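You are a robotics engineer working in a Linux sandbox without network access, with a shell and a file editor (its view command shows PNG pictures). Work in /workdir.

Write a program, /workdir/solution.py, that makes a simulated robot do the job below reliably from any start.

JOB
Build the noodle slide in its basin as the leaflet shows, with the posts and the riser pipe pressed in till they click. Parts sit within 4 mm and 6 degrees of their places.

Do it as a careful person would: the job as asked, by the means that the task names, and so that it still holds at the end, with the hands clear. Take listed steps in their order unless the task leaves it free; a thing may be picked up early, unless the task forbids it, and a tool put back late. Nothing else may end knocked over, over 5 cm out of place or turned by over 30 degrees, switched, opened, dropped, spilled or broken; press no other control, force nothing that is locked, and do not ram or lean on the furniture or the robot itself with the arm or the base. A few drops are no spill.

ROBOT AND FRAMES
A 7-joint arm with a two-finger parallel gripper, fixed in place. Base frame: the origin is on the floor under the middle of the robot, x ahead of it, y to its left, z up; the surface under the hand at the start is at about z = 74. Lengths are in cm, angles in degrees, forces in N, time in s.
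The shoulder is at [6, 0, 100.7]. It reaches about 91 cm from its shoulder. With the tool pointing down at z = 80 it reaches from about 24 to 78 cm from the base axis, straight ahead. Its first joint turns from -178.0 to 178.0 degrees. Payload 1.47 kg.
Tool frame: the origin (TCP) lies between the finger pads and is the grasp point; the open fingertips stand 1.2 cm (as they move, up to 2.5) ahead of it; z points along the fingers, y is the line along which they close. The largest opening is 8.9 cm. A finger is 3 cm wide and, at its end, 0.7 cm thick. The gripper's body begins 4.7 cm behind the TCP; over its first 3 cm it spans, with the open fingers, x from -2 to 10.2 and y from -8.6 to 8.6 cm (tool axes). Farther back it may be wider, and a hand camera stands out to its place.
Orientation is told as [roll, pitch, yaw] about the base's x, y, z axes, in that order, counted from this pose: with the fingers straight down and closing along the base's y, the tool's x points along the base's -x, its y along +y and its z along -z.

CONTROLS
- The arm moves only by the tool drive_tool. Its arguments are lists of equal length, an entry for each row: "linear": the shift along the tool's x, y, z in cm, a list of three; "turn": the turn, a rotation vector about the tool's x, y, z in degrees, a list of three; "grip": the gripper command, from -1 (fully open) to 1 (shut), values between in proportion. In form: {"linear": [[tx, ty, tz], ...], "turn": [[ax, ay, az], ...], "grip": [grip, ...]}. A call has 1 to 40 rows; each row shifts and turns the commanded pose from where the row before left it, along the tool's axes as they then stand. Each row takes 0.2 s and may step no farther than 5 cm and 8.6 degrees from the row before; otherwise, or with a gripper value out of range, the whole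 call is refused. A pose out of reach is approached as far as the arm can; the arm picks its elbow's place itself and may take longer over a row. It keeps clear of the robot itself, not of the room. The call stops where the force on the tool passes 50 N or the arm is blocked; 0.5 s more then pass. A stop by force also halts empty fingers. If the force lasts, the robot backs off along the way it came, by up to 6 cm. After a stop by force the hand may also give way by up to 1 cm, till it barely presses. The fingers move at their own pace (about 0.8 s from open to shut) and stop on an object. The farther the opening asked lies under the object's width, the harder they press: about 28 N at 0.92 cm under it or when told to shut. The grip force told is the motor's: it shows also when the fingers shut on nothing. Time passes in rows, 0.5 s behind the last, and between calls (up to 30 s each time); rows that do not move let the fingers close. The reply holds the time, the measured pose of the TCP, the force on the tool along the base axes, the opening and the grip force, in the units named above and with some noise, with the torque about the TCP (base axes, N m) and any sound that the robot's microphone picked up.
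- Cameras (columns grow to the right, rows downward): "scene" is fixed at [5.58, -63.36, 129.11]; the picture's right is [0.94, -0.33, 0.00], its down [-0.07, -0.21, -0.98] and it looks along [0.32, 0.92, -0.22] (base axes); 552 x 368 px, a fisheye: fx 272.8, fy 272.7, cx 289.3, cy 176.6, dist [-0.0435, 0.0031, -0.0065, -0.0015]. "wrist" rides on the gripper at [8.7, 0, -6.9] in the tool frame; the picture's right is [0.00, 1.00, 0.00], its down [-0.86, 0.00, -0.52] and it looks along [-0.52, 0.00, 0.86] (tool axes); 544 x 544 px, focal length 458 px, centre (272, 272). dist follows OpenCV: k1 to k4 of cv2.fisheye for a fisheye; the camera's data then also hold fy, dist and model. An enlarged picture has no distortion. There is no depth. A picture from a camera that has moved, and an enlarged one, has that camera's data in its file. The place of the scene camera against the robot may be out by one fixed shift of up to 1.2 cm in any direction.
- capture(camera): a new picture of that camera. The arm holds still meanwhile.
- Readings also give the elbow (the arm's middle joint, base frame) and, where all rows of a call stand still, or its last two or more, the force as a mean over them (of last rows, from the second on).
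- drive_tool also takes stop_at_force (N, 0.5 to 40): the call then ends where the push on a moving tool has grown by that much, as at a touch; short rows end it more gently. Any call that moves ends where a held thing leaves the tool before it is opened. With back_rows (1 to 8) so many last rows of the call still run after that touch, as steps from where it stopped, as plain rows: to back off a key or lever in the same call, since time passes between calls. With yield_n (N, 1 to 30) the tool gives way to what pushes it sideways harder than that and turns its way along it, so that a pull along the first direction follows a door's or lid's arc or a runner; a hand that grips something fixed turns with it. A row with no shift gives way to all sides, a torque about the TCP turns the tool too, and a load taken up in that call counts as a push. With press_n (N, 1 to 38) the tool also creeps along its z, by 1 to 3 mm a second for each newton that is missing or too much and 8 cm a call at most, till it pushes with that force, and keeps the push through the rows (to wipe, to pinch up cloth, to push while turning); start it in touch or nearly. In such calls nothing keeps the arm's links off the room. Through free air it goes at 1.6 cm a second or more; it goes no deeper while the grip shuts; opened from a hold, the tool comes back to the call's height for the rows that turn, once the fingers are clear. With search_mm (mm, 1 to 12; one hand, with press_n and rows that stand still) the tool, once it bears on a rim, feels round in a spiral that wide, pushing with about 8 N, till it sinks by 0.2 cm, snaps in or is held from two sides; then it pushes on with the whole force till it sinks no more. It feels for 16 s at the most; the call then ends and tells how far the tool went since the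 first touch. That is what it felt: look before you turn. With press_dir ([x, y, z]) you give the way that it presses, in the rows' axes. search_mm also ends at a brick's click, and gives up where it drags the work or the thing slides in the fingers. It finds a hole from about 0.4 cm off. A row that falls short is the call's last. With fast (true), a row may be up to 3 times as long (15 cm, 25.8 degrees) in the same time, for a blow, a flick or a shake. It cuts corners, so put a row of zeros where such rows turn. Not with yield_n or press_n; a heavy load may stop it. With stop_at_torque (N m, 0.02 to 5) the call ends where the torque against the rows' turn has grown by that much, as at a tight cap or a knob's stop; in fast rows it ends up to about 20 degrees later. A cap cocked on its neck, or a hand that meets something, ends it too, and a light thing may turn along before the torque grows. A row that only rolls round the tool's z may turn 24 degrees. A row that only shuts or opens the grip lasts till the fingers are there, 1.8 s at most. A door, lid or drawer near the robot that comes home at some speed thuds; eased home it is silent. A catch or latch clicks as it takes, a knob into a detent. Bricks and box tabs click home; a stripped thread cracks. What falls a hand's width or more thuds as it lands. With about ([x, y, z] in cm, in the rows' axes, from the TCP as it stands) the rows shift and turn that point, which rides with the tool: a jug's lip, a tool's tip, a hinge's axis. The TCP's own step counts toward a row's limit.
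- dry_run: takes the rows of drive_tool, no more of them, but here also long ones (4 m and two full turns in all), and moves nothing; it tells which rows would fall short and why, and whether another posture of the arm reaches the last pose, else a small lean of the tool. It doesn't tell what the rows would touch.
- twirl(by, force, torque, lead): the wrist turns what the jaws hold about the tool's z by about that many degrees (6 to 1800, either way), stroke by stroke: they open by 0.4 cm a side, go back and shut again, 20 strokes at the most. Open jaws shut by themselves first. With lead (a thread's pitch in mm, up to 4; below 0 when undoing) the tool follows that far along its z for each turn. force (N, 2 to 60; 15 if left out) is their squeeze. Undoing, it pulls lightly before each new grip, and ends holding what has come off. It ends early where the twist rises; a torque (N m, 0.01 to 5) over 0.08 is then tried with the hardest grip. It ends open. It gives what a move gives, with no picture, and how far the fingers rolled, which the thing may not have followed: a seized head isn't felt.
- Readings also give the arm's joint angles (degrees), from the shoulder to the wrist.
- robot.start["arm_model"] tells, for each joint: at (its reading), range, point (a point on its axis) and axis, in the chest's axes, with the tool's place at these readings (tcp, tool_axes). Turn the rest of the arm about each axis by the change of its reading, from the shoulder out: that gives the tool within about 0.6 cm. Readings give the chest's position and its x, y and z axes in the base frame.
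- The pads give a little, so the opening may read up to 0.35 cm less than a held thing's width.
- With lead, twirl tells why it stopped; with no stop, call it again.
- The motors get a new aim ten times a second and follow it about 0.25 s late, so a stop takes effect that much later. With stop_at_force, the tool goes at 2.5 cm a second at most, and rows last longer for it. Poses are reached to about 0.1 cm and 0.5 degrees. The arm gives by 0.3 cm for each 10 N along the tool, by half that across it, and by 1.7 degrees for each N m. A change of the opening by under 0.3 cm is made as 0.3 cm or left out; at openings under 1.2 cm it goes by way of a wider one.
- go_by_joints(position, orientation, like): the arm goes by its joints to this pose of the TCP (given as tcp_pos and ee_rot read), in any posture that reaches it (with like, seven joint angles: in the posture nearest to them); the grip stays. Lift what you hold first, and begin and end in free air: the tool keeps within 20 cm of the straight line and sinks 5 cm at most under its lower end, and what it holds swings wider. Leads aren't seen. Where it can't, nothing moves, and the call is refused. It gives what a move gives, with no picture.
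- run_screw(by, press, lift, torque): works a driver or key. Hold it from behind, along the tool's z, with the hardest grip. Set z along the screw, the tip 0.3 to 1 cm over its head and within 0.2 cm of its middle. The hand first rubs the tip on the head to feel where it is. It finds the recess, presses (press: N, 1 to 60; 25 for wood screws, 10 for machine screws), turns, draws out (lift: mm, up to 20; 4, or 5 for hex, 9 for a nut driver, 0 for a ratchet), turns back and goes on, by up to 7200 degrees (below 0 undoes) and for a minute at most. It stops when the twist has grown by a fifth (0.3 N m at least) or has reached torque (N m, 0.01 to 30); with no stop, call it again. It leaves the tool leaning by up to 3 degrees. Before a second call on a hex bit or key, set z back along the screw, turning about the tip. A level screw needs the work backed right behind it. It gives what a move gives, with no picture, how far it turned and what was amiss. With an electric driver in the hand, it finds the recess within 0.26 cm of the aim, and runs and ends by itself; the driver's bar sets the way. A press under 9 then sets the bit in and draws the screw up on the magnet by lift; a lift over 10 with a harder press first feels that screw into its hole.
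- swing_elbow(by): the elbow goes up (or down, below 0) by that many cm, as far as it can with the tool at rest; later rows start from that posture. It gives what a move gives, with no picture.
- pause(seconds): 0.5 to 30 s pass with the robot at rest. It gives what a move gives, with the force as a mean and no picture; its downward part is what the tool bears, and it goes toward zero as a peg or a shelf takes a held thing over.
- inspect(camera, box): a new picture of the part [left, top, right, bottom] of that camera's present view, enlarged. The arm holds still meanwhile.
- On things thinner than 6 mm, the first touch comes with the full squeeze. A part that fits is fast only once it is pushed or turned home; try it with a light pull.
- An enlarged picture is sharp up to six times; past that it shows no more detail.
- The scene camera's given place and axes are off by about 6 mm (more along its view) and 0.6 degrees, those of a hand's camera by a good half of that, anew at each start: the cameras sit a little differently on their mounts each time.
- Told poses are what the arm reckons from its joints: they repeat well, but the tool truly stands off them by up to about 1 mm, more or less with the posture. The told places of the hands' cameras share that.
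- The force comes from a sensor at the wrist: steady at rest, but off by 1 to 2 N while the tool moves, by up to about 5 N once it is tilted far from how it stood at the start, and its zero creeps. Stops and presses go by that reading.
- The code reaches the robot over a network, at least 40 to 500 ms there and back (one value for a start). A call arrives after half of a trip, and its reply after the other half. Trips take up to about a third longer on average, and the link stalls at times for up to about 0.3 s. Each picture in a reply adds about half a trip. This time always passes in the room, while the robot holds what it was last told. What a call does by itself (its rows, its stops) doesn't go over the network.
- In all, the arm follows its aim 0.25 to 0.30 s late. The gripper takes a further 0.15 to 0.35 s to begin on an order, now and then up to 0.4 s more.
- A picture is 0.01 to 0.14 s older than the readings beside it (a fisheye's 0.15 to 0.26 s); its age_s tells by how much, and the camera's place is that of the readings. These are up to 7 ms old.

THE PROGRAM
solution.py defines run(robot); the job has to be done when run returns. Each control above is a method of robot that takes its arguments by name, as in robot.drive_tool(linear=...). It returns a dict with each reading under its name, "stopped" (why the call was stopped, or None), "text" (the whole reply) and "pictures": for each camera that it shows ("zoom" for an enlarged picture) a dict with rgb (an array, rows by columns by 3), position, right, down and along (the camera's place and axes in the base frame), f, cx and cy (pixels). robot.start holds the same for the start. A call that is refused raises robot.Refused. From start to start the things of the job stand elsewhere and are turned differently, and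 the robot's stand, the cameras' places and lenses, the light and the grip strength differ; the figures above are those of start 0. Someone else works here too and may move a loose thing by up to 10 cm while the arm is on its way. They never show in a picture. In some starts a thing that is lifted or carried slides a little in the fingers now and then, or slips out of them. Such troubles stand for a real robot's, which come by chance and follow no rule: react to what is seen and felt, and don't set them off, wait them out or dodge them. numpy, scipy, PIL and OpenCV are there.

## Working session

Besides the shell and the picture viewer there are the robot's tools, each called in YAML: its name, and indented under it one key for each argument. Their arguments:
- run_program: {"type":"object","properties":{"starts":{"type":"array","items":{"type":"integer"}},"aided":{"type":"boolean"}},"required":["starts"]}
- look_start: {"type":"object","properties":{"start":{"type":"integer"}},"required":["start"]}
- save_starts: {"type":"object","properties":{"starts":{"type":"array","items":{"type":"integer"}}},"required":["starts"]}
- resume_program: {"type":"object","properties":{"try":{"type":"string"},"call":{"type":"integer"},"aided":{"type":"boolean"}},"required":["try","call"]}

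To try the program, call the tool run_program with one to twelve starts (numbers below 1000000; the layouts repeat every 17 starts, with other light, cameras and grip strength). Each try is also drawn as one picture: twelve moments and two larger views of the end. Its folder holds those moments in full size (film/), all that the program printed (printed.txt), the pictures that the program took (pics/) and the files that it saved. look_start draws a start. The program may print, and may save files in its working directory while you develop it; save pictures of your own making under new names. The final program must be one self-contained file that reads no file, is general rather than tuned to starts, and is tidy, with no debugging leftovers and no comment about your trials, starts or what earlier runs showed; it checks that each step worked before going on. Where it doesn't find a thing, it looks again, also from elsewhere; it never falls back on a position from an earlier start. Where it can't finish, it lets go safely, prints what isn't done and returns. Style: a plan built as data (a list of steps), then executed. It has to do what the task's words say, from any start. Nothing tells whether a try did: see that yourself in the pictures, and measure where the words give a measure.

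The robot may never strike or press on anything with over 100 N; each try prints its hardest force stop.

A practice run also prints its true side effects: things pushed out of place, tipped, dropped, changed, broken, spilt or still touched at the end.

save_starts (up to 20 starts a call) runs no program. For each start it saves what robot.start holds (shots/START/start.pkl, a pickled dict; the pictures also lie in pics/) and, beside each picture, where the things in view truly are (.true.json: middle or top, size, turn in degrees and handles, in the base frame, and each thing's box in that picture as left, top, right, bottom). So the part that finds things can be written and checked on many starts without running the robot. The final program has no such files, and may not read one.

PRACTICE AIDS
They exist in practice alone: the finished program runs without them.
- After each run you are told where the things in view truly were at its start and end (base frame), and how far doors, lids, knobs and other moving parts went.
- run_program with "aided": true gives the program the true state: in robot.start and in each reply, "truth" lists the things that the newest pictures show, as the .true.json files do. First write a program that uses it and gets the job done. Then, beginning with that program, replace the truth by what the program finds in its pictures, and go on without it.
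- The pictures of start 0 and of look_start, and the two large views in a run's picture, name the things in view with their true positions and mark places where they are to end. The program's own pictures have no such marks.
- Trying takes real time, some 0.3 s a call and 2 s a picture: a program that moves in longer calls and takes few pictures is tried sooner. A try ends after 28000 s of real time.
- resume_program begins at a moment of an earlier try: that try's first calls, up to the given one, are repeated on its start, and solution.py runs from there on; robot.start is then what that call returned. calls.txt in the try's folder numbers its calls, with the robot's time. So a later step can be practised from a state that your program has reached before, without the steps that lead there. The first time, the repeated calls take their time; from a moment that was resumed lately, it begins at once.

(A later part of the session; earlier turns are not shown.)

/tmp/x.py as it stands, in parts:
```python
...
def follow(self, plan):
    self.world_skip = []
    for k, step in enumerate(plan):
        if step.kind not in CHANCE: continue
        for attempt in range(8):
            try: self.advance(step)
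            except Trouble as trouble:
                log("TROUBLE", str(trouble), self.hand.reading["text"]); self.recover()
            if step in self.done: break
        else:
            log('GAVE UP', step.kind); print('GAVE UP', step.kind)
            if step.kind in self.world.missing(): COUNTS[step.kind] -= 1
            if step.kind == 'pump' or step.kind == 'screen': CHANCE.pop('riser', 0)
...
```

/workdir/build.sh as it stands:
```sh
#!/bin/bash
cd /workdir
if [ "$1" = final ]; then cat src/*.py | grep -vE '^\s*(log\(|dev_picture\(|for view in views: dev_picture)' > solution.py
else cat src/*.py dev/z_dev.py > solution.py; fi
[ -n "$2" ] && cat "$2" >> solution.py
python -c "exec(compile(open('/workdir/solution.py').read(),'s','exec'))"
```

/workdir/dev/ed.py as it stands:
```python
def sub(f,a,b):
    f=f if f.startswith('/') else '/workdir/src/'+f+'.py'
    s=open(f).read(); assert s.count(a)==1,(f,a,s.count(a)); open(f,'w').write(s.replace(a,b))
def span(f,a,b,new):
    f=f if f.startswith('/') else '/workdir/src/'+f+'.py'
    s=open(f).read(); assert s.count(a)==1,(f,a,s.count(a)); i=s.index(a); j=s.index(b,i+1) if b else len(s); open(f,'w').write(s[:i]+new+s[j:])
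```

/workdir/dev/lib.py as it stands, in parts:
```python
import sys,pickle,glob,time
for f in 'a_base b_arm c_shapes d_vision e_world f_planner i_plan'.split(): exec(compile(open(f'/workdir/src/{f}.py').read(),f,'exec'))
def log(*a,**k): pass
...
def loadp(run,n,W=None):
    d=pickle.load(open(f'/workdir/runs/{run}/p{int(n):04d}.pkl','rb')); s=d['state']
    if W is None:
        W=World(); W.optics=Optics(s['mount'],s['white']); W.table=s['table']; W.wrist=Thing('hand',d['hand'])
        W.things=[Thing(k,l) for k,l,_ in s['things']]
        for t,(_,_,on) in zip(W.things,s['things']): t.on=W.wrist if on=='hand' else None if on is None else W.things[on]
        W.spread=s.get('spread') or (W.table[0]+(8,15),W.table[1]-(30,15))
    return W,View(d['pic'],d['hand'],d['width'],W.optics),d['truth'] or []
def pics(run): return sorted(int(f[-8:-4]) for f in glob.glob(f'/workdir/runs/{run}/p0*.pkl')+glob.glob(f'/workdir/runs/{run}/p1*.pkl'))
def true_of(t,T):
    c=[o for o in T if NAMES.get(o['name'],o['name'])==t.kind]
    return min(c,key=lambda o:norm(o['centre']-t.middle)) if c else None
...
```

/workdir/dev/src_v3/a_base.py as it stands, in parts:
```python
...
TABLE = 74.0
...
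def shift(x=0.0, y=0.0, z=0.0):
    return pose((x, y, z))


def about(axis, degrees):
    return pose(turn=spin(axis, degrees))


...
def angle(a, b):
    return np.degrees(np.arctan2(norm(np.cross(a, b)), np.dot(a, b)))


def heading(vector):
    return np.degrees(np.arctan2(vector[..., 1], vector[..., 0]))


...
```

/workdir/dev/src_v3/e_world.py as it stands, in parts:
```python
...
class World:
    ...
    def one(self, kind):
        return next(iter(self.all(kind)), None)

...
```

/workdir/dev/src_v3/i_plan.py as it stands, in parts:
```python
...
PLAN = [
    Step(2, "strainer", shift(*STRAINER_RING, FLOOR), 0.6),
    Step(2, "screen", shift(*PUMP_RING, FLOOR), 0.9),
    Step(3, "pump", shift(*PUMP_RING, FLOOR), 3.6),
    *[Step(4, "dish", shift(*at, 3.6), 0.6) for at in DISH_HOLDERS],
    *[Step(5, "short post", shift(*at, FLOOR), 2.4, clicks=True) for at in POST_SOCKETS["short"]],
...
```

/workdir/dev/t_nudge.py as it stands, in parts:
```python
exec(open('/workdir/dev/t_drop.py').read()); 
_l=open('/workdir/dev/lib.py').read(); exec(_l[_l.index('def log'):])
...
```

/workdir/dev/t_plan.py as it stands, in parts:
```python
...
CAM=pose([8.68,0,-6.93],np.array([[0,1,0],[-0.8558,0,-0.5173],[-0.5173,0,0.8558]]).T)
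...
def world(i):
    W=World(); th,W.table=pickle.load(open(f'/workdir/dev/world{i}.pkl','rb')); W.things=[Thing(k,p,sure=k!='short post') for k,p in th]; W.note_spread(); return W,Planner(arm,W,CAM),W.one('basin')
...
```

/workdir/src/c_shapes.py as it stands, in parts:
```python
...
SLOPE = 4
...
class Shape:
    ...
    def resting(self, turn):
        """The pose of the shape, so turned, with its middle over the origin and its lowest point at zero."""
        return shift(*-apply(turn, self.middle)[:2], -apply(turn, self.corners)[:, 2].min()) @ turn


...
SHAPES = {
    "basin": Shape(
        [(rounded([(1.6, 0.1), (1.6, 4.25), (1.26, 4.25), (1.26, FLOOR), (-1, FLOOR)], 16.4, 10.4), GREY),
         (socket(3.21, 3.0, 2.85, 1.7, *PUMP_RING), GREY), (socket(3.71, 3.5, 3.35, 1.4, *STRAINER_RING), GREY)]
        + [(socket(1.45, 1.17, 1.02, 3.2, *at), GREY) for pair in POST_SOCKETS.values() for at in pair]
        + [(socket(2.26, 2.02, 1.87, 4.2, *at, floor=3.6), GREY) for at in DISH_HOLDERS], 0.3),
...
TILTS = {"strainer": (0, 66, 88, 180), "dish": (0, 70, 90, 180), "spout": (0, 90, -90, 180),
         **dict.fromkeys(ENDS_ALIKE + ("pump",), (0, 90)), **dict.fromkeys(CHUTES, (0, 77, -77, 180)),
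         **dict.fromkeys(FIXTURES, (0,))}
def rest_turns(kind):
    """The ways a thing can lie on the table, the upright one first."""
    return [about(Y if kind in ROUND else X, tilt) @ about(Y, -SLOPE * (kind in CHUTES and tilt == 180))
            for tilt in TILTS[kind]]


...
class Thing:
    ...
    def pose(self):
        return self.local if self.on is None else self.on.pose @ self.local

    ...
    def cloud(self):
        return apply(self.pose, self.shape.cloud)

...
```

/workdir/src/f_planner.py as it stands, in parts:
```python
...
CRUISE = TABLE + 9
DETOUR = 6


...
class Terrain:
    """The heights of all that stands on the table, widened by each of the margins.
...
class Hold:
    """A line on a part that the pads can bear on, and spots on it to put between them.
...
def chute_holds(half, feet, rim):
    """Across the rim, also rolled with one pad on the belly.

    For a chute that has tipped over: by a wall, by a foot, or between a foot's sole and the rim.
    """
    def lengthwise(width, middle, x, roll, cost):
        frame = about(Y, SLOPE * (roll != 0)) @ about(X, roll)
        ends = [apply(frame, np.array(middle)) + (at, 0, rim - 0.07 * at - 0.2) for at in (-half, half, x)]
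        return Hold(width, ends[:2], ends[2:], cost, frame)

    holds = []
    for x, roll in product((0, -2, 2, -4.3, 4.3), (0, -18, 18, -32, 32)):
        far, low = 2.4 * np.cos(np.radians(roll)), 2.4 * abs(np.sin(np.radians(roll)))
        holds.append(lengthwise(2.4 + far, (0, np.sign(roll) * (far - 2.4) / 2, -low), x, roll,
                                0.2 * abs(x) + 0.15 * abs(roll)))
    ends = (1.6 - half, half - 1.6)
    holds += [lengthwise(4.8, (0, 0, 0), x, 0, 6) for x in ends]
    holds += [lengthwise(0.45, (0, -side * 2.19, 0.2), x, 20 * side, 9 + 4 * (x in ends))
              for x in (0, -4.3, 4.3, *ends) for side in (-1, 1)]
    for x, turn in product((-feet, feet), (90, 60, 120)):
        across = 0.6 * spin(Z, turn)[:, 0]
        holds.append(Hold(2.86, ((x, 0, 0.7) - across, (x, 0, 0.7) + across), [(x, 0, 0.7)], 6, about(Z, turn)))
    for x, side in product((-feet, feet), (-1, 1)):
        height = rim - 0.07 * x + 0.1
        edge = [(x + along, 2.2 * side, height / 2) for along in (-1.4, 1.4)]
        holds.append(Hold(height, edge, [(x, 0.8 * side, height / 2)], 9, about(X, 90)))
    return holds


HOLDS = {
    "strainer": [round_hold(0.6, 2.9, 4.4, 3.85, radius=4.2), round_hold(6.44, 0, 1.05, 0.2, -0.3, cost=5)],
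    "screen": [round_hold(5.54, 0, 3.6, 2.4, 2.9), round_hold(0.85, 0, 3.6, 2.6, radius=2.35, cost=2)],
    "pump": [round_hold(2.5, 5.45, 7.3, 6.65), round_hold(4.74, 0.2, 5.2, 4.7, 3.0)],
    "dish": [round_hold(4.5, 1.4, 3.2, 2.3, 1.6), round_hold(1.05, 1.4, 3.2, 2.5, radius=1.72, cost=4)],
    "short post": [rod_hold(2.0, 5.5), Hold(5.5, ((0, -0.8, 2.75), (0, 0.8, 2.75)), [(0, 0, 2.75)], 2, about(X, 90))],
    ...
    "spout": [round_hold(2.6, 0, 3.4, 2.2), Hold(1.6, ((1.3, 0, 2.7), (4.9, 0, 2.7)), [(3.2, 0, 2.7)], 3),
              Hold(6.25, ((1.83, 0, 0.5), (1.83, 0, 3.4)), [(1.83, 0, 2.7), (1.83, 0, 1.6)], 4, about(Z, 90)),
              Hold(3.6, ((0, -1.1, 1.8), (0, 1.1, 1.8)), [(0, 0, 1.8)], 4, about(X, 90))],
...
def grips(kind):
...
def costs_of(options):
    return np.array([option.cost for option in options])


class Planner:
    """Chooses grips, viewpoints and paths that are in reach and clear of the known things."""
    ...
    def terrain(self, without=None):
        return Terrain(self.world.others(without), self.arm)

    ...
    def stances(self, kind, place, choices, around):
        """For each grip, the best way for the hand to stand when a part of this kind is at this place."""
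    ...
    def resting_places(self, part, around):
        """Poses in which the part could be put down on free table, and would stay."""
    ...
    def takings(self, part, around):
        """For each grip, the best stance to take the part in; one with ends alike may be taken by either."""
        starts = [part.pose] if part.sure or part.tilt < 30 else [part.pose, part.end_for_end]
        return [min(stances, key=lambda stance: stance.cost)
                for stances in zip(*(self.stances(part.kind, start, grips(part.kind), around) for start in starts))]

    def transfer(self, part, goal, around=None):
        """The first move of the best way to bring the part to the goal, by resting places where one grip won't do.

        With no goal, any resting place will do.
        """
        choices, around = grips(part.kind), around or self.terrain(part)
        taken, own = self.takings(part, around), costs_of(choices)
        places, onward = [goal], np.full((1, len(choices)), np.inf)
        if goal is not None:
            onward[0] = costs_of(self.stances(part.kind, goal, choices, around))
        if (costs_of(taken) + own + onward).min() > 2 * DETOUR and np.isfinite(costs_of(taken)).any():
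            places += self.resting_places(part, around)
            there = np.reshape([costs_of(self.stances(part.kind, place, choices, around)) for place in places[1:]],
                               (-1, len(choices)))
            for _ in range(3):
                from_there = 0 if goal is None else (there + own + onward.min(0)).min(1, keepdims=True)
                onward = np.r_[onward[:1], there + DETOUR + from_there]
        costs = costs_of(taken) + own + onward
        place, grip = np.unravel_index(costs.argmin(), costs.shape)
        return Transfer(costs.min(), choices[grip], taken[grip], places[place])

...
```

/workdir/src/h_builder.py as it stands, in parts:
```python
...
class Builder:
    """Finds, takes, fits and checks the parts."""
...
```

```bash
cd /workdir && PYTHONPATH=dev python - <<'EOF'
from ed import *
sub('f_planner','''        holds.append(Hold(height, edge, [(x, 0.8 * side, height / 2)], 9, about(X, 90)))
    return holds
''','''        holds.append(Hold(height, edge, [(x, 0.8 * side, height / 2)], 9, about(X, 90)))
    bar = [(0.3 - half, y, rim + 0.07 * half - 1.2) for y in (-0.8, 0.8, 0)]
    return holds + [Hold(2.4, bar[:2], bar[2:], 9, about(Y, SLOPE) @ about(X, 90))]
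''')
sub('f_planner','''by a wall, by a foot, or between a foot's sole and the rim.''','''by a wall, by a foot, between a foot's sole and the rim, or by the closed end.''')
sub('f_planner','''        With no goal, any resting place will do.
''','''        With no goal, any resting place will do. A poor grip is for turning a part over rather than for fitting it.
''')
sub('f_planner','''            onward[0] = costs_of(self.stances(part.kind, goal, choices, around))
''','''            onward[0] = costs_of(self.stances(part.kind, goal, choices, around)) + 2 * DETOUR * (own > POOR_GRIP)
''')
sub('f_planner','DETOUR = 6\n','DETOUR, POOR_GRIP = 6, 8\n')
EOF
(python dev/t_drop.py 227,237,222,215 0 long_chute short_chute > /tmp/a1.txt) &
(python dev/t_drop.py 220,243, 0 long_chute short_chute > /tmp/a2.txt;  python dev/t_drop.py 104,117, 0 >> /tmp/a2.txt) &
wait; cat /tmp/a1.txt /tmp/a2.txt | cut -c1-200; python - <<'EOF'
exec(open('/workdir/dev/lib.py').read())
for k in HOLDS:
    G=grips(k); print(k,len(G),{w:(n,round(min(g.cost for g in G if g.width==w),1)) for w,n in Counter(g.width for g in G).items()})
EOF
```

```text
227 w 6 short chute 77 FAIL [61. 70. 76.] take inf blockers []
237 w 13 short chute 77 FAIL [43. 75. 76.] take inf blockers []
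222 w 6 short chute 77 53 w2.4 take 5/19 put 1/19 stage77 29s > 29 w2.9 take 0/17 put 7/60s 28s
215 w 14 long chute 77 31 w0.5 take 11/57s put 1/20 stage0 28s > 2 w4.8 take 0/0 put 0/0 2s
220 w 13 long chute 77 45 w0.5 take 21/62s put 2/39 stage0 29s > 2 w4.8 take 0/0 put 0/0 2s
243 w 15 short chute 176 FAIL [53. 73. 76.] take inf blockers []
104 w 11 short chute 77 FAIL [69. 59. 76.] take inf blockers []
117 w 2 short chute 77 FAIL [71. 57. 76.] take inf blockers []
strainer 80 {0.6: (32, np.float64(2.0)), 6.44: (48, np.float64(7.9))}
screen 201 {5.54: (181, 1.0), 0.85: (20, 3.0)}
pump 172 {2.5: (25, np.float64(2.0)), 4.74: (147, 1.0)}
dish 208 {4.5: (192, np.float64(1.7)), 1.05: (16, np.float64(5.7))}
short post 640 {2.0: (633, 1.0), 5.5: (7, np.float64(3.9))}
medium post 463 {2.0: (463, 1.0)}
tall post 412 {2.0: (412, 1.0)}
riser 620 {1.6: (620, 1.0)}
long chute 2913 {np.float64(4.8): (639, np.float64(1.0)), np.float64(4.682535639108368): (708, np.float64(4.1)), np.float64(4.435315430775422): (495, np.float64(6.2)), 0.45: (271, np.float64(10.3)), 2.86: (463, np.float64(8.5)), 5.175: (102, np.float64(10.1)), 4.405: (105, np.float64(10.1)), 2.4: (130, np.float64(10.9))}
short chute 2873 {np.float64(4.8): (701, np.float64(1.0)), np.float64(4.682535639108368): (818, np.float64(3.7)), np.float64(4.435315430775422): (288, np.float64(5.8)), 0.45: (287, np.float64(10.3)), 2.86: (427, np.float64(8.5)), 4.888: (109, np.float64(10.1)), 4.411999999999999: (112, np.float64(10.1)), 2.4: (131, np.float64(10.9))}
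spout 830 {2.6: (152, 1.0), 1.6: (126, 4.0), 6.25: (384, np.float64(5.0)), 3.6: (168, np.float64(5.4))}
```

```bash
cd /workdir && (python dev/t_plan.py odd 0 1 2 3 4 5 6 7 8 > /tmp/a1.txt) & cd /workdir; (python dev/t_plan.py odd 9 10 11 12 13 14 15 16 > /tmp/a2.txt) & wait; cat /tmp/a1.txt /tmp/a2.txt | cut -c1-170
```

```text
0
   short post 14 w2.0 g3 take 1/30 put 3/60 STAGE0 18.5s > 2 w2.0 g1 take 0/0 put 1/0 3.5s
1
   short post 18 w2.0 g3 take 4/30 put 3/60 STAGE0 16.7s > 2 w2.0 g1 take 0/0 put 1/0 3.2s
   short post 15 w2.0 g3 take 1/30 put 3/60 STAGE0 16.8s > 2 w2.0 g1 take 0/0 put 1/0 3.3s
2
   short post 15 w2.0 g1 take 0/0 put 0/0 STAGE90 17.1s > 8 w2.0 g3 take 1/45 put 3/45 1.8s
3
   short post 16 w2.0 g1 take 0/0 put 0/0 STAGE90 17.7s > 8 w2.0 g3 take 3/60 put 2/30 1.9s
   short post 20 w2.0 g5 take 2/15 put 0/0 STAGE90 18.4s > 8 w2.0 g3 take 1/45 put 3/45 1.8s
4
   short post 12 w2.0 g3 take 2/45 put 7/45 2.1s
   short post 15 w2.0 g3 take 1/30 put 3/60 STAGE0 17.3s > 2 w2.0 g1 take 0/0 put 1/0 3.8s
   short chute 17 w4.7 g4 take 3/44 put 2/44 STAGE0 17.6s > 2 w4.8 g1 take 0/0 put 1/0 2.2s
5
   short post 17 w2.0 g2 take 0/15 put 0/15 STAGE90 18.3s > 8 w2.0 g3 take 2/60 put 2/30 1.9s
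6
   short post 16 w2.0 g1 take 0/0 put 0/0 STAGE90 17.6s > 9 w2.0 g3 take 3/60 put 2/30 2.0s
7
   short post 18 w2.0 g1 take 2/0 put 0/0 STAGE90 16.2s > 8 w2.0 g4 take 3/60 put 1/30 1.8s
   spout 15 w6.2 g5 take 1/30 put 1/30 STAGE0 3.1s > 2 w2.6 g1 take 0/0 put 1/0 0.5s
8
   short post 12 w2.0 g3 take 6/45 put 3/45 15.7s
9
   short post 11 w2.0 g3 take 6/60 put 2/30 2.3s
   short post 15 w2.0 g1 take 0/0 put 0/0 STAGE90 16.7s > 8 w2.0 g3 take 1/45 put 3/45 1.7s
10
   short post 17 w2.0 g2 take 2/0 put 0/0 STAGE90 16.0s > 7 w2.0 g3 take 1/45 put 3/45 1.8s
11
   short post 23 w2.0 g7 take 2/15 put 0/0 STAGE90 15.1s > 8 w2.0 g3 take 1/45 put 3/45 1.8s
   spout 16 w6.2 g5 take 2/45 put 1/45 STAGE0 2.8s > 1 w2.6 g1 take 0/0 put 0/0 0.4s
12
   short post 16 w2.0 g1 take 0/0 put 0/0 STAGE90 17.0s > 8 w2.0 g3 take 3/60 put 2/30 2.0s
   short chute 11 w4.7 g6 take 2/31 put 3/31 1.4s
13
   short post 15 w2.0 g3 take 1/30 put 3/60 STAGE0 18.0s > 2 w2.0 g1 take 0/0 put 1/0 3.4s
   short post 21 w2.0 g3 take 3/30 put 1/30 STAGE90 17.3s > 8 w2.0 g4 take 3/60 put 1/30 1.9s
14
   short post 20 w2.0 g5 take 1/15 put 0/15 STAGE90 17.5s > 8 w2.0 g4 take 3/60 put 1/30 2.0s
   short post 15 w2.0 g2 take 0/0 put 0/0 STAGE90 17.3s > 7 w2.0 g3 take 2/45 put 2/45 2.0s
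15
   short post 18 w2.0 g2 take 2/0 put 0/0 STAGE90 16.2s > 8 w2.0 g3 take 3/60 put 2/30 1.8s
   short post 15 w2.0 g1 take 0/0 put 0/0 STAGE90 17.1s > 8 w2.0 g4 take 3/60 put 1/30 2.0s
16
   short post 10 w2.0 g3 take 2/45 put 4/45 2.2s
   short post 15 w2.0 g3 take 1/30 put 2/60 STAGE0 17.5s > 2 w2.0 g1 take 0/0 put 1/0 3.6s
```

```bash
cd /workdir && sed -i 's/for attempt in range(8)/for attempt in range(ATTEMPTS)/' dev/x_drop.py; cat dev/x_drop.py > /tmp/x.py; echo 'CHANCE={"strainer":0.5,"screen":0,"pump":0.7,"dish":0.8,"riser":0,"spout":1}' >> /tmp/x.py; ./build.sh dev /tmp/x.py
```

```text
(no output)
```

run_program:
  starts: [1,2,7,8,11,12]
  aided: true

```text
start 1: the program ran to its end; ended at 1433 s after 762 calls; force stops 0; side effects: none; picture: runs/026_start1/film.png
truly, at the start (base frame, cm): noodle basin middle [41.7, 5.0, 76.1], turned -90.0 degrees; long chute middle [65.2, 28.8, 76.7], turned 1.0 degrees; short chute middle [30.4, 49.8, 76.5], turned 150.0 degrees; long chute middle [46.6, 38.0, 76.7], turned -172.0 degrees; relish dish middle [29.7, 31.7, 75.6], turned 68.0 degrees; relish dish middle [48.6, 29.8, 75.6], turned 166.0 degrees; relish dish middle [23.0, 6.0, 75.6], turned -141.0 degrees; pump screen middle [28.1, -38.4, 75.8], turned -121.0 degrees; water pump middle [25.0, -27.1, 77.6], turned -9.0 degrees; pump spout middle [57.7, 55.4, 75.8], turned -51.0 degrees; noodle strainer middle [38.6, -25.8, 76.2], turned -90.0 degrees; short post middle [31.2, -17.1, 75.0], turned 54.0 degrees; short post middle [26.6, -10.0, 75.0], turned -38.0 degrees; medium post middle [54.9, -35.8, 80.0], turned -65.0 degrees; medium post middle [54.3, -22.3, 80.0], turned -65.0 degrees; tall post middle [56.4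, -26.8, 82.3], turned -65.0 degrees
truly, at the end (base frame, cm): noodle basin middle [41.7, 5.0, 76.1], turned -90.0 degrees; long chute middle [65.2, 28.8, 76.7], turned 1.0 degrees; short chute middle [30.4, 49.8, 76.5], turned 150.0 degrees; long chute middle [46.6, 38.0, 76.7], turned -172.0 degrees; pump screen middle [48.6, 18.5, 76.6], turned -30.0 degrees; water pump middle [48.6, 18.6, 78.4], turned 125.0 degrees; pump spout middle [29.3, -38.3, 75.8], turned 45.0 degrees; short post middle [31.2, -17.1, 75.0], turned 54.0 degrees; medium post middle [54.9, -35.8, 80.0], turned -65.0 degrees; medium post middle [54.3, -22.3, 80.0], turned -65.0 degrees; tall post middle [56.4, -26.8, 82.3], turned -65.0 degrees; tall post middle [58.6, -31.3, 82.3], turned -65.0 degrees; riser pipe middle [48.6, 18.6, 88.7], turned 21.0 degrees; post rack middle [55.1, -30.2, 75.3], turned -65.0 degrees
GAVE UP spout
Not done: step 5 (short post), step 5 (short post), step 6 (medium post), step 6 (medium post), step 7 (tall post), step 7 (tall post), step 8 (long chute), step 9 (short chute), step 10 (long chute), step 11 (spout)
VERIFY 0.15 cm 0.0 deg long chute MISSING short chute MISSING long chute MISSING spout MISSING

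start 2: the program ran to its end; ended at 859 s after 507 calls; force stops 0; side effects: none; picture: runs/026_start2/film.png
truly, at the start (base frame, cm): noodle basin middle [47.1, 16.8, 76.1], turned -88.0 degrees; long chute middle [44.2, 39.1, 76.7], turned -180.0 degrees; short chute middle [67.9, 55.4, 76.5], turned -178.0 degrees; long chute middle [53.6, 47.0, 76.7], turned -178.0 degrees; relish dish middle [45.9, 54.5, 75.6], turned -57.0 degrees; relish dish middle [56.2, 65.5, 75.6], turned -2.0 degrees; relish dish middle [29.5, 30.0, 75.6], turned -98.0 degrees; pump screen middle [32.0, -13.7, 75.8], turned 32.0 degrees; water pump middle [36.9, -35.3, 77.6], turned -66.0 degrees; pump spout middle [38.3, 68.5, 75.8], turned -39.0 degrees; noodle strainer middle [43.9, -9.5, 76.2], turned -80.0 degrees; short post middle [43.4, -18.7, 75.0], turned 82.0 degrees; short post middle [70.9, -9.7, 75.0], turned 165.0 degrees; medium post middle [53.6, -18.2, 80.0], turned -90.0 degrees; medium post middle [58.8, -5.7, 80.0], turned -90.0 degrees; tall post middle [58.8, -10.7, 82.3], turned -90.0 degrees
truly, at the end (base frame, cm): noodle basin middle [46.9, 15.8, 76.1], turned -89.0 degrees; long chute middle [44.2, 39.1, 76.7], turned -180.0 degrees; short chute middle [67.9, 55.4, 76.5], turned -178.0 degrees; long chute middle [53.5, 46.1, 76.7], turned -168.0 degrees; relish dish middle [46.9, 9.5, 79.2], turned -76.0 degrees; relish dish middle [46.8, 14.6, 79.2], turned -136.0 degrees; relish dish middle [46.8, 19.9, 79.2], turned -126.0 degrees; pump screen middle [53.6, 29.4, 76.6], turned 165.0 degrees; water pump middle [53.6, 29.3, 78.4], turned 128.0 degrees; pump spout middle [53.6, 27.4, 97.0], turned -89.0 degrees; noodle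 strainer middle [40.6, 27.0, 77.0], turned 105.0 degrees; short post middle [43.4, -18.7, 75.0], turned 82.0 degrees; short post middle [70.9, -9.7, 75.0], turned 165.0 degrees; medium post middle [53.6, -18.2, 80.0], turned -90.0 degrees; medium post middle [58.8, -5.7, 80.0], turned -90.0 degrees; tall post middle [58.8, -10.7, 82.3], turned -90.0 degrees
Not done: step 5 (short post), step 5 (short post), step 6 (medium post), step 6 (medium post), step 7 (tall post), step 7 (tall post), step 8 (long chute), step 9 (short chute), step 10 (long chute)
VERIFY 0.33 cm 3.0 deg long chute MISSING short chute MISSING long chute MISSING spout (-0.1 -0.19 -0.25) 3deg

start 7: the program ran to its end; ended at 727 s after 424 calls; force stops 0; side effects: none; picture: runs/026_start7/film.png
truly, at the start (base frame, cm): noodle basin middle [46.5, 20.5, 76.1], turned -79.0 degrees; long chute middle [44.4, 45.2, 76.7], turned -179.0 degrees; short chute middle [37.4, 67.3, 76.5], turned 148.0 degrees; long chute middle [44.7, 52.9, 76.7], turned -176.0 degrees; relish dish middle [25.6, 35.8, 75.6], turned -149.0 degrees; relish dish middle [24.7, 65.4, 75.6], turned -78.0 degrees; relish dish middle [21.5, 54.2, 75.6], turned 35.0 degrees; pump screen middle [31.6, -21.5, 75.8], turned -45.0 degrees; water pump middle [70.1, -20.7, 77.6], turned 38.0 degrees; pump spout middle [54.9, 63.4, 75.8], turned 165.0 degrees; noodle strainer middle [38.7, -8.9, 76.2], turned -88.0 degrees; short post middle [42.3, -28.1, 75.0], turned -32.0 degrees; short post middle [60.9, -7.3, 75.0], turned 155.0 degrees; medium post middle [48.1, -17.5, 80.0], turned -90.0 degrees; medium post middle [53.3, -5.0, 80.0], turned -90.0 degrees; tall post middle [53.3, -10.0, 82.3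], turned -90.0 degrees
truly, at the end (base frame, cm): noodle basin middle [46.5, 20.5, 76.1], turned -79.0 degrees; long chute middle [44.4, 45.2, 76.7], turned -179.0 degrees; short chute middle [44.2, 73.2, 76.5], turned 151.0 degrees; long chute middle [44.7, 52.9, 76.7], turned -176.0 degrees; relish dish middle [47.7, 14.2, 79.2], turned -77.0 degrees; relish dish middle [46.8, 19.3, 79.2], turned -53.0 degrees; relish dish middle [45.8, 24.3, 79.2], turned -46.0 degrees; pump screen middle [50.8, 35.1, 76.6], turned -26.0 degrees; water pump middle [50.8, 35.1, 78.4], turned 83.0 degrees; pump spout middle [51.2, 33.2, 97.0], turned -78.0 degrees; noodle strainer middle [38.2, 30.2, 77.0], turned 72.0 degrees; short post middle [42.3, -28.1, 75.0], turned -32.0 degrees; short post middle [60.9, -7.3, 75.0], turned 155.0 degrees; medium post middle [48.1, -17.5, 80.0], turned -90.0 degrees; medium post middle [53.3, -5.0, 80.0], turned -90.0 degrees; tall post middle [53.3, -10.0, 82.3], turned -90.0 degrees
Not done: step 5 (short post), step 5 (short post), step 6 (medium post), step 6 (medium post), step 7 (tall post), step 7 (tall post), step 8 (long chute), step 9 (short chute), step 10 (long chute)
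VERIFY 0.27 cm 4.0 deg long chute MISSING short chute MISSING long chute MISSING spout (0.06 -0.09 -0.25) 4deg

start 8: the program ran to its end; ended at 975 s after 536 calls; force stops 0; side effects: none; picture: runs/026_start8/film.png
truly, at the start (base frame, cm): noodle basin middle [42.9, 15.3, 76.1], turned -91.0 degrees; long chute middle [59.9, 30.6, 76.7], turned -90.0 degrees; short chute middle [61.6, 62.9, 76.5], turned 70.0 degrees; long chute middle [50.7, 47.5, 76.7], turned 180.0 degrees; relish dish middle [41.4, 54.6, 75.6], turned 65.0 degrees; relish dish middle [36.6, 65.7, 75.6], turned 76.0 degrees; relish dish middle [34.0, 46.0, 75.6], turned 164.0 degrees; pump screen middle [60.3, -34.3, 75.8], turned 131.0 degrees; water pump middle [66.0, -15.1, 77.6], turned -140.0 degrees; pump spout middle [44.5, 39.6, 75.8], turned -169.0 degrees; noodle strainer middle [35.5, -14.9, 76.2], turned -120.0 degrees; short post middle [59.4, 6.8, 75.0], turned -15.0 degrees; short post middle [40.6, -25.3, 75.0], turned 83.0 degrees; medium post middle [53.1, -22.5, 80.0], turned -90.0 degrees; medium post middle [58.3, -10.0, 80.0], turned -90.0 degrees; tall post middle [58.3, -15.0, 82.3], turned -90.0 degrees
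truly, at the end (base frame, cm): noodle basin middle [42.9, 15.3, 76.1], turned -91.0 degrees; long chute middle [40.0, -14.4, 76.7], turned -135.0 degrees; short chute middle [61.6, 62.9, 76.5], turned 70.0 degrees; long chute middle [50.8, 47.3, 76.7], turned -176.0 degrees; relish dish middle [42.9, 8.9, 79.2], turned 148.0 degrees; relish dish middle [42.9, 14.1, 79.2], turned 86.0 degrees; relish dish middle [43.0, 19.2, 79.2], turned 133.0 degrees; pump screen middle [50.2, 28.7, 76.6], turned -55.0 degrees; water pump middle [50.3, 28.7, 78.4], turned -31.0 degrees; pump spout middle [50.2, 26.8, 97.0], turned -91.0 degrees; noodle strainer middle [37.0, 26.7, 77.0], turned 0.0 degrees; short post middle [59.4, 6.8, 75.0], turned -15.0 degrees; short post middle [40.6, -25.3, 75.0], turned 83.0 degrees; medium post middle [53.1, -22.5, 80.0], turned -90.0 degrees; medium post middle [58.3, -10.0, 80.0], turned -90.0 degrees; tall post middle [58.3, -15.0, 82.3], turned -90.0 degrees
Not done: step 5 (short post), step 5 (short post), step 6 (medium post), step 6 (medium post), step 7 (tall post), step 7 (tall post), step 8 (long chute), step 9 (short chute), step 10 (long chute)
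VERIFY 0.27 cm 4.0 deg long chute MISSING short chute MISSING long chute MISSING spout (0.1 -0.05 -0.25) 4deg

start 11: the program ran to its end; ended at 773 s after 461 calls; force stops 0; side effects: none; picture: runs/026_start11/film.png
truly, at the start (base frame, cm): noodle basin middle [49.6, 21.7, 76.1], turned -91.0 degrees; long chute middle [50.7, 44.5, 76.7], turned 180.0 degrees; short chute middle [57.9, 60.3, 76.5], turned -174.0 degrees; long chute middle [52.4, 53.1, 76.7], turned -180.0 degrees; relish dish middle [28.6, 18.6, 75.6], turned -155.0 degrees; relish dish middle [35.8, 69.6, 75.6], turned -82.0 degrees; relish dish middle [31.7, 59.4, 75.6], turned 180.0 degrees; pump screen middle [28.7, -26.0, 75.8], turned 158.0 degrees; water pump middle [30.6, 0.7, 77.6], turned 154.0 degrees; pump spout middle [47.2, 72.1, 75.8], turned 168.0 degrees; noodle strainer middle [44.6, -30.7, 76.2], turned -101.0 degrees; short post middle [61.7, -5.9, 75.0], turned -161.0 degrees; short post middle [45.2, -4.3, 75.8], turned -89.0 degrees; medium post middle [49.1, -17.3, 80.0], turned -79.0 degrees; medium post middle [51.8, -4.0, 80.0], turned -79.0 degrees; tall post middle [52.7, -8.9, 82.3], turned -79.0 degrees
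truly, at the end (base frame, cm): noodle basin middle [49.6, 21.7, 76.1], turned -91.0 degrees; long chute middle [50.7, 44.5, 76.7], turned 180.0 degrees; short chute middle [57.9, 60.3, 76.5], turned -174.0 degrees; long chute middle [52.4, 53.1, 76.7], turned -180.0 degrees; relish dish middle [49.5, 20.4, 79.2], turned -85.0 degrees; relish dish middle [49.5, 15.3, 79.2], turned -79.0 degrees; relish dish middle [49.7, 25.7, 79.2], turned -167.0 degrees; pump screen middle [56.9, 34.9, 76.6], turned -81.0 degrees; water pump middle [56.9, 34.9, 78.4], turned -162.0 degrees; pump spout middle [56.9, 33.0, 97.0], turned -92.0 degrees; noodle strainer middle [43.7, 32.9, 77.0], turned 31.0 degrees; short post middle [61.7, -5.9, 75.0], turned -161.0 degrees; short post middle [45.2, -4.3, 75.8], turned -91.0 degrees; medium post middle [49.1, -17.3, 80.0], turned -79.0 degrees; medium post middle [51.8, -4.0, 80.0], turned -79.0 degrees; tall post middle [52.7, -8.9, 82.3], turned -79.0 degrees
Not done: step 5 (short post), step 5 (short post), step 6 (medium post), step 6 (medium post), step 7 (tall post), step 7 (tall post), step 8 (long chute), step 9 (short chute), step 10 (long chute)
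VERIFY 0.36 cm 4.0 deg long chute MISSING short chute MISSING long chute MISSING spout (0.1 -0.25 -0.25) 4deg

start 12: the program ran to its end; ended at 674 s after 391 calls; force stops 0; side effects: none; picture: runs/026_start12/film.png
truly, at the start (base frame, cm): noodle basin middle [51.6, 20.5, 76.1], turned -94.0 degrees; long chute middle [61.0, 46.0, 76.7], turned 176.0 degrees; short chute middle [64.6, 64.7, 76.5], turned 89.0 degrees; long chute middle [43.1, 64.6, 76.7], turned -16.0 degrees; relish dish middle [30.2, 20.7, 75.6], turned 48.0 degrees; relish dish middle [27.9, 30.1, 75.6], turned -87.0 degrees; relish dish middle [37.7, 46.0, 75.6], turned -134.0 degrees; pump screen middle [42.2, -18.5, 75.8], turned -158.0 degrees; water pump middle [30.3, 0.2, 77.6], turned -78.0 degrees; pump spout middle [30.9, 38.2, 75.8], turned -165.0 degrees; noodle strainer middle [41.4, -6.0, 76.2], turned -94.0 degrees; short post middle [55.7, -31.9, 75.0], turned -151.0 degrees; short post middle [47.4, -17.8, 75.0], turned 164.0 degrees; medium post middle [53.1, -17.9, 80.0], turned -79.0 degrees; medium post middle [55.9, -4.7, 80.0], turned -79.0 degrees; tall post middle [56.8, -9.6, 82.3], turned -79.0 degrees
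truly, at the end (base frame, cm): noodle basin middle [51.6, 20.5, 76.1], turned -94.0 degrees; long chute middle [61.0, 46.0, 76.7], turned 176.0 degrees; short chute middle [64.6, 64.7, 76.5], turned 89.0 degrees; long chute middle [43.1, 64.6, 76.7], turned -16.0 degrees; relish dish middle [51.9, 24.5, 79.2], turned -38.0 degrees; relish dish middle [51.5, 19.4, 79.2], turned -31.0 degrees; relish dish middle [51.1, 14.1, 79.2], turned -139.0 degrees; pump screen middle [59.6, 33.3, 76.6], turned 177.0 degrees; water pump middle [59.5, 33.4, 78.4], turned -48.0 degrees; pump spout middle [59.4, 31.5, 97.0], turned -96.0 degrees; noodle strainer middle [46.3, 32.2, 77.0], turned 16.0 degrees; short post middle [47.4, -17.8, 75.0], turned 164.0 degrees; medium post middle [53.1, -17.9, 80.0], turned -79.0 degrees; medium post middle [55.9, -4.7, 80.0], turned -79.0 degrees; tall post middle [56.8, -9.6, 82.3], turned -79.0 degrees; tall post middle [57.7, -14.5, 82.3], turned -79.0 degrees
Not done: step 5 (short post), step 5 (short post), step 6 (medium post), step 6 (medium post), step 7 (tall post), step 7 (tall post), step 8 (long chute), step 9 (short chute), step 10 (long chute)
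VERIFY 0.29 cm 4.0 deg long chute MISSING short chute MISSING long chute MISSING spout (0 -0.15 -0.25) 4deg
```

```bash
cd /workdir; for s in 1 2 7 8 11 12; do echo "== $s"; grep -E "DROP|TROUBLE|STEP|GAVE|searched \['|Trace" runs/026_start$s/log.txt | cut -c1-110 | sed 's/ft_force.*//; s/ F:.*//' | grep -v "on purpose" | grep -vE "STEP [a-z]+ [0-4]\.[0-9]+ [0-9.]+ [0-9]+ goal" ; done
```

```text
== 1
#105 193s DROP pump 9.50 2.74
#127 227s STEP pump 5.66 2.50 45 goal
#136 247s TROUBLE the fingers missed the pump
#146 265s STEP pump 6.59 2.50 30 goal
#185 338s DROP dish 9.50 3.56
#231 416s STEP dish 29.34 4.50 30 stage 90
#240 445s DROP dish 5.72 0.00
#289 533s STEP dish 21.83 4.50 29 stage 90
#298 560s DROP dish 6.38 0.00
#321 600s STEP dish 21.94 4.50 29 stage 90
#355 667s TROUBLE things are not where they were
#423 782s STEP spout 6.24 6.25 15 goal
#433 800s DROP spout 9.50 5.70
#454 836s STEP spout 38.40 2.60 26 stage 180
#484 896s STEP spout 36.08 2.60 3 stage 180
#510 946s STEP spout 36.13 2.60 3 stage 180
#536 995s STEP spout 36.13 2.60 2 stage 180
#562 1044s STEP spout 36.13 2.60 3 stage 180
#588 1094s STEP spout 36.13 2.60 2 stage 180
#614 1142s STEP spout 36.13 2.60 3 stage 180
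#640 1194s STEP spout 36.13 2.60 3 stage 180
#666 1242s STEP spout 36.13 2.60 3 stage 180
#692 1292s STEP spout 36.13 2.60 3 stage 180
#718 1342s STEP spout 36.13 2.60 2 stage 180
#743 1391s STEP spout 36.13 2.60 3 stage 180
#762 1433s GAVE UP spout
== 2
#98 183s STEP screen 5.19 0.85 4 goal
#135 239s DROP pump 5.06 0.00
#158 272s STEP pump 6.12 2.50 45 goal
#166 286s TROUBLE it slipped out of the fingers
#176 302s STEP pump 6.92 2.50 30 goal
#214 371s DROP dish 9.50 2.47
#269 465s DROP dish 9.50 6.18
#326 558s DROP dish 9.50 1.46
#350 597s STEP dish 19.39 4.50 28 stage 90
#385 662s TROUBLE things are not where they were
#457 778s STEP spout 6.25 6.25 15 goal
#467 794s DROP spout 9.50 1.17
#486 824s STEP spout 6.24 6.25 15 goal
== 7
#108 184s DROP pump 9.50 0.40
#166 282s DROP dish 5.98 0.00
#219 374s DROP dish 4.31 0.00
#272 468s DROP dish 7.46 0.00
#347 594s STEP spout 15.65 6.25 30 stage 0
#357 612s DROP spout 9.50 3.85
#375 646s STEP spout 16.48 6.25 15 stage 0
== 8
#109 203s DROP pump 9.50 2.34
#204 378s STEP pump 28.71 2.50 47 stage 90
#235 436s STEP pump 6.43 2.50 45 goal
#271 504s DROP dish 5.16 0.00
#326 601s DROP dish 9.50 2.53
#381 699s DROP dish 9.50 6.90
#433 786s STEP riser 6.71 1.60 30 goal
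#468 850s TROUBLE the spout is not where it was
== 11
#112 193s DROP pump 9.50 2.95
#134 226s STEP pump 12.84 2.50 30 goal
#135 235s TROUBLE there is no clear way
#143 245s STEP pump 13.86 4.74 15 stage 90
#170 293s STEP pump 6.36 2.50 60 goal
#210 365s DROP dish 9.50 5.44
#233 406s TROUBLE the dish is not where it was
#304 524s DROP dish 5.48 0.00
#379 644s STEP spout 16.11 6.25 45 stage 0
#389 662s DROP spout 9.50 0.86
#409 692s STEP spout 15.40 6.25 30 stage 0
== 12
#110 190s DROP pump 3.88 0.00
#165 284s DROP dish 9.50 1.67
#214 374s DROP dish 9.50 3.97
#266 466s DROP dish 9.50 0.97
#348 603s DROP spout 6.46 0.00
```

```bash
cd /workdir && awk -F'[# ]' '$2>=484 && $2<=540' runs/026_start1/log.txt | cut -c1-170; cat > /tmp/t1.py <<'EOF'
exec(open('/workdir/dev/t_drop.py').read()); 
_l=open('/workdir/dev/lib.py').read(); exec(_l[_l.index('def log'):])
n=[k for k in pics('026_start1') if k>536][0]
W,v,T=loadp('026_start1',n); P=Planner(arm,W,CAM); part=W.one('spout'); b=W.one('basin')
print(part.pose.round(2),part.middle,true_of(part,T), part.cloud[:,2].min())
goal=b.pose@PLAN[-1].place
around=P.terrain(part); G=grips(part.kind)
tk=np.isfinite(costs_of(P.takings(part,around))); gl=np.isfinite(costs_of(P.stances(part.kind,goal,G,around))); print(tk.sum(),gl.sum(),Counter(round(g.width,2) for g,o in zip(G,tk) if o))
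R=P.resting_places(part,around); TH=[np.isfinite(costs_of(P.stances(part.kind,pl,G,around))) for pl in R]
side=np.any([th for th,pl in zip(TH,R) if abs(pl[2,2])<0.5],0)
for pl,th in zip(R,TH):
    if (th&tk).any() or (th&side).any() and pl[2,2]<-0.5: print(pl[:2,3].round(),round(angle(pl[:3,2],Z)),round(heading(pl[:3,0])),th.sum(),'from take',(th&tk).sum(),'to side',(th&side).sum(),'to goal',(th&gl).sum())
EOF
python /tmp/t1.py
```

```text
#484 896s update spout (-0.02 -0.01 -0.09) [s1.0 c0.95 e0.82 k1.00] TRUE-EST (-0.02 0.06 0.09) tilt 177 dyaw 0.0
#484 896s STEP spout 36.08 2.60 3 stage 180
#487 911s update spout (-0.03 -0.08 0) [s1.0 c0.94 e0.74 k0.91] TRUE-EST (0.01 0.14 0.04) tilt 177 dyaw 0.4
#491 918s gripped spout 2.60 F: [0.3, -0.5, 0.0] | mean force: [0.25, -0.36, -0.19] | w: 2.61
#495 923s held (-0.11 -0.08 0.07 0.37 -0.2 -1.05) [s0.9 c0.97 e0.89 k0.97] TRUE-EST (-0.03 0.13 0.03) tilt 180 dyaw 0.0
#497 928s held (0.03 -0.02 -0.03 0.13 0.09 0.03) [s0.9 c0.99 e0.86 k0.95] TRUE-EST (0.06 0.13 0.09) tilt 180 dyaw -0.1
#501 934s laid (0.04 0.01 -0.06) F: [0.4, -0.3, 0.0] | w: 2.61 | stopped in row 9: touch
#510 946s update spout (0.13 0.11 -0.13) [s1.0 c0.96 e0.82 k0.99] TRUE-EST (-0.08 0.04 0.13) tilt 177 dyaw -0.1
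#510 946s STEP spout 36.13 2.60 3 stage 180
#513 960s update spout (-0.07 -0.06 0) [s1.0 c0.96 e0.76 k1.00] TRUE-EST (0 0.1 0.04) tilt 177 dyaw 0.3
#517 968s gripped spout 2.60 F: [0.5, -0.3, -0.3] | mean force: [0.49, -0.36, -0.23] | w: 2.61
#521 972s held (-0.03 0.09 0.06 0 -0.05 0.95) [s0.9 c0.98 e0.88 k0.98] TRUE-EST (0.07 0.09 0.02) tilt 180 dyaw -0.4
#523 977s held (0.01 -0.04 -0.02 -0.08 0.05 -0.34) [s0.9 c0.96 e0.86 k0.93] TRUE-EST (0.04 0.1 0.03) tilt 180 dyaw -0.2
#527 984s laid (0.05 -0.05 -0.03) F: [0.2, -0.4, 0.2] | w: 2.61 | stopped in row 10: touch
#536 995s update spout (0.18 0.1 -0.13) [s1.0 c0.96 e0.80 k0.99] TRUE-EST (-0.02 0.05 0.13) tilt 177 dyaw 0.1
#536 995s STEP spout 36.13 2.60 2 stage 180
#539 1009s update spout (-0.05 -0.08 0) [s1.0 c0.96 e0.78 k1.00] TRUE-EST (0.03 0.13 0.03) tilt 177 dyaw 0.3Traceback (most recent call last):
  File "/tmp/t1.py", line 3, in <module>
    n=[k for k in pics('026_start1') if k>536][0]
                  ~~~~^^^^^^^^^^^^^^
  File "<string>", line 11, in pics
NameError: name 'glob' is not defined. Did you forget to import 'glob'?
```

```bash
cd /workdir && sed -i '1s/^/import glob\n/' /tmp/t1.py && python /tmp/t1.py
```

```text
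[[ 7.100e-01  7.100e-01 -3.000e-02  2.808e+01]
 [ 7.100e-01 -7.100e-01 -3.000e-02 -3.959e+01]
 [-4.000e-02 -0.000e+00 -1.000e+00  7.764e+01]
 [ 0.000e+00  0.000e+00  0.000e+00  1.000e+00]] [ 29.32022349 -38.35085438  75.76706208] {'name': 'pump spout', 'centre': [29.3, -38.3, 75.8], 'size': [6.3, 2.6, 3.6], 'yaw': 45.0, 'tilt': 177, 'foot_top_z': [73.8, 77.7]} 74.0
42 198 Counter({2.6: 26, 6.25: 12, 1.6: 4})
[ 27. -38.] 180 0 65 from take 41 to side 1 to goal 0
[ 28. -40.] 180 45 47 from take 41 to side 1 to goal 0
[ 29. -40.] 180 90 77 from take 35 to side 2 to goal 0
[ 30. -40.] 180 135 63 from take 23 to side 2 to goal 0
[ 31. -38.] 180 180 64 from take 38 to side 1 to goal 0
[ 30. -37.] 180 -135 47 from take 29 to side 1 to goal 0
[ 29. -37.] 180 -90 75 from take 34 to side 2 to goal 0
[ 28. -37.] 180 -45 62 from take 21 to side 2 to goal 0
[ 37. -26.] 180 0 75 from take 38 to side 1 to goal 0
[ 38. -28.] 180 45 47 from take 41 to side 1 to goal 0
[ 39. -28.] 180 90 73 from take 40 to side 1 to goal 0
[ 40. -28.] 180 135 62 from take 22 to side 2 to goal 0
[ 41. -26.] 180 180 73 from take 35 to side 1 to goal 0
[ 40. -25.] 180 -135 47 from take 29 to side 1 to goal 0
[ 39. -25.] 180 -90 72 from take 39 to side 1 to goal 0
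[ 38. -25.] 180 -45 62 from take 21 to side 2 to goal 0
```

```bash
cd /workdir && PYTHONPATH=dev python - <<'EOF'
from ed import *
sub('f_planner','''              Hold(6.25, ((1.83, 0, 0.5), (1.83, 0, 3.4)), [(1.83, 0, 2.7), (1.83, 0, 1.6)], 4, about(Z, 90)),''',
'''              Hold(6.25, ((1.83, 0, 0.1), (1.83, 0, 3.4)), [(1.83, 0, z) for z in (2.7, 1.6, 0.9)], 4, about(Z, 90)),''')
EOF
python /tmp/t1.py | tail -17 | head -6; cat > /tmp/t2.py <<'EOF'
exec(open('/workdir/dev/t_drop.py').read())
# how many grips turn each kind from one rest pose to another, with the part 0.2 lower than nominal
W,P,b=world(0); around=Terrain([],arm)
for kind in ('spout','dish','strainer','pump','screen','short post','medium post','riser','short chute'):
    G=grips(kind); S={}
    for tilt,turn in zip(TILTS[kind],rest_turns(kind)):
        S[tilt]=[np.any([np.isfinite(costs_of(P.stances(kind,shift(45,0,TABLE-dz)@about(Z,yaw)@SHAPES[kind].resting(turn),G,around))) for yaw in range(0,360,90)],0) for dz in (0,0.25)]
    print(kind,{(a,c):(int((S[a][0]&S[c][0]).sum()),int((S[a][1]&S[c][1]).sum())) for a in S for c in S if a>c and (S[a][0]&S[c][0]).any()},flush=True)
EOF
python /tmp/t2.py
```

```text
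[ 30. -40.] 180 135 121 from take 40 to side 6 to goal 0
[ 31. -38.] 180 180 97 from take 48 to side 2 to goal 0
[ 30. -37.] 180 -135 66 from take 30 to side 2 to goal 0
[ 29. -37.] 180 -90 132 from take 51 to side 5 to goal 0
[ 28. -37.] 180 -45 120 from take 38 to side 6 to goal 0
[ 37. -28.] 90 90 57 from take 1 to side 57 to goal 0
spout {(0, -90): (2, 1), (90, 0): (2, 1), (180, 90): (3, 1), (180, -90): (3, 1)}
dish {(70, 0): (27, 21), (90, 0): (8, 7), (90, 70): (82, 70), (180, 90): (1, 1)}
strainer {(66, 0): (30, 30), (88, 0): (18, 18), (88, 66): (38, 38), (180, 88): (13, 13)}
pump {(90, 0): (26, 18)}
screen {(90, 0): (23, 18)}
short post {(90, 0): (12, 6)}
medium post {(90, 0): (14, 0)}
riser {(90, 0): (15, 0)}
short chute {(0, -77): (113, 110), (77, 0): (110, 108), (180, 77): (1, 1), (180, -77): (1, 1)}
```

```bash
cd /workdir && cat dev/resume.sh; cat dev/x_drop.py > /tmp/x.py; cat >> /tmp/x.py <<'EOF'
CHANCE={"spout":0}
_f2=Builder.follow; Builder.follow=lambda self,plan:_f2(self,[s for s in plan if s not in self.done])
EOF
ls runs/026_start1/p05[2-4]*; dev/resume.sh 026_start1 536 /tmp/x.py
```

```text
#!/bin/bash
# resume.sh RUN N : dev build that goes on from picture N of RUN
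cd /workdir
python - "$1" "$2" > /tmp/res.py <<'PY'
import sys,pickle,base64
d=pickle.load(open(f'/workdir/runs/{sys.argv[1]}/p{int(sys.argv[2]):04d}.pkl','rb'))
print(f'''
import base64
def _resume(self):
    s = pickle.loads(base64.b64decode({base64.b64encode(pickle.dumps(d['state']))!r})); w = self.world
    w.optics.mount, w.optics.white, w.table = s['mount'], s['white'], s['table']
    w.spread = s.get('spread') or (w.table[0] + (8, 15), w.table[1] - (30, 15))
    w.things = [Thing(k, l, sure=u) for (k, l, _), u in zip(s['things'], s['sure'])]
    for t, (_, _, on) in zip(w.things, s['things']):
        t.on = self.hand if on == 'hand' else None if on is None else w.things[on]
        if on == 'hand': self.held = t
    self.done = {{PLAN[i]: w.things[j] for i, j in s['done'].items()}}
    self.hand.grip = 1.0 if self.held else 1 - 2 * self.hand.opening / 8.89
    self.stance = Stance(opening=self.hand.opening)
    if self.held: self.recover()
    else: self.hand.follow([shift(z=5) @ self.hand.pose])
Builder.find_everything = _resume
''')
PY
[ -n "$3" ] && cat "$3" >> /tmp/res.py
./build.sh dev /tmp/res.py
runs/026_start1/p0521.pkl
runs/026_start1/p0523.pkl
runs/026_start1/p0533.pkl
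runs/026_start1/p0536.pkl
runs/026_start1/p0539.pkl
runs/026_start1/p0547.pkl
runs/026_start1/p0549.pkl
```

resume_program:
  try: "026_start1"
  call: 536
  aided: true

```text
start 1: the program ran to its end; ended at 1677 s after 370 calls; force stops 0; side effects: none; picture: runs/027_start1/film.png
truly, at the start (base frame, cm): noodle basin middle [41.7, 5.0, 76.1], turned -90.0 degrees; long chute middle [65.2, 28.8, 76.7], turned 1.0 degrees; short chute middle [30.4, 49.8, 76.5], turned 150.0 degrees; long chute middle [46.6, 38.0, 76.7], turned -172.0 degrees; relish dish middle [29.7, 31.7, 75.6], turned 68.0 degrees; relish dish middle [48.6, 29.8, 75.6], turned 166.0 degrees; relish dish middle [23.0, 6.0, 75.6], turned -141.0 degrees; pump screen middle [28.1, -38.4, 75.8], turned -121.0 degrees; water pump middle [25.0, -27.1, 77.6], turned -9.0 degrees; pump spout middle [57.7, 55.4, 75.8], turned -51.0 degrees; noodle strainer middle [38.6, -25.8, 76.2], turned -90.0 degrees; short post middle [31.2, -17.1, 75.0], turned 54.0 degrees; short post middle [26.6, -10.0, 75.0], turned -38.0 degrees; medium post middle [54.9, -35.8, 80.0], turned -65.0 degrees; medium post middle [54.3, -22.3, 80.0], turned -65.0 degrees; tall post middle [56.4, -26.8, 82.3], turned -65.0 degrees
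truly, at the end (base frame, cm): noodle basin middle [41.7, 5.0, 76.1], turned -90.0 degrees; long chute middle [65.2, 28.8, 76.7], turned 1.0 degrees; short chute middle [30.4, 49.8, 76.5], turned 150.0 degrees; long chute middle [46.6, 38.0, 76.7], turned -172.0 degrees; water pump middle [48.6, 18.6, 78.4], turned 125.0 degrees; pump spout middle [29.1, -38.4, 75.1], turned 134.0 degrees; short post middle [31.2, -17.1, 75.0], turned 54.0 degrees; short post middle [26.6, -10.0, 75.0], turned -38.0 degrees; medium post middle [54.9, -35.8, 80.0], turned -65.0 degrees; medium post middle [54.3, -22.3, 80.0], turned -65.0 degrees; tall post middle [56.4, -26.8, 82.3], turned -65.0 degrees; tall post middle [58.6, -31.3, 82.3], turned -65.0 degrees; riser pipe middle [48.6, 18.6, 88.7], turned 21.0 degrees; post rack middle [55.1, -30.2, 75.3], turned -65.0 degrees
GAVE UP spout
Not done: step 5 (short post), step 5 (short post), step 6 (medium post), step 6 (medium post), step 7 (tall post), step 7 (tall post), step 8 (long chute), step 9 (short chute), step 10 (long chute), step 11 (spout)
VERIFY 0.15 cm 0.0 deg long chute MISSING short chute MISSING long chute MISSING spout MISSING
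```

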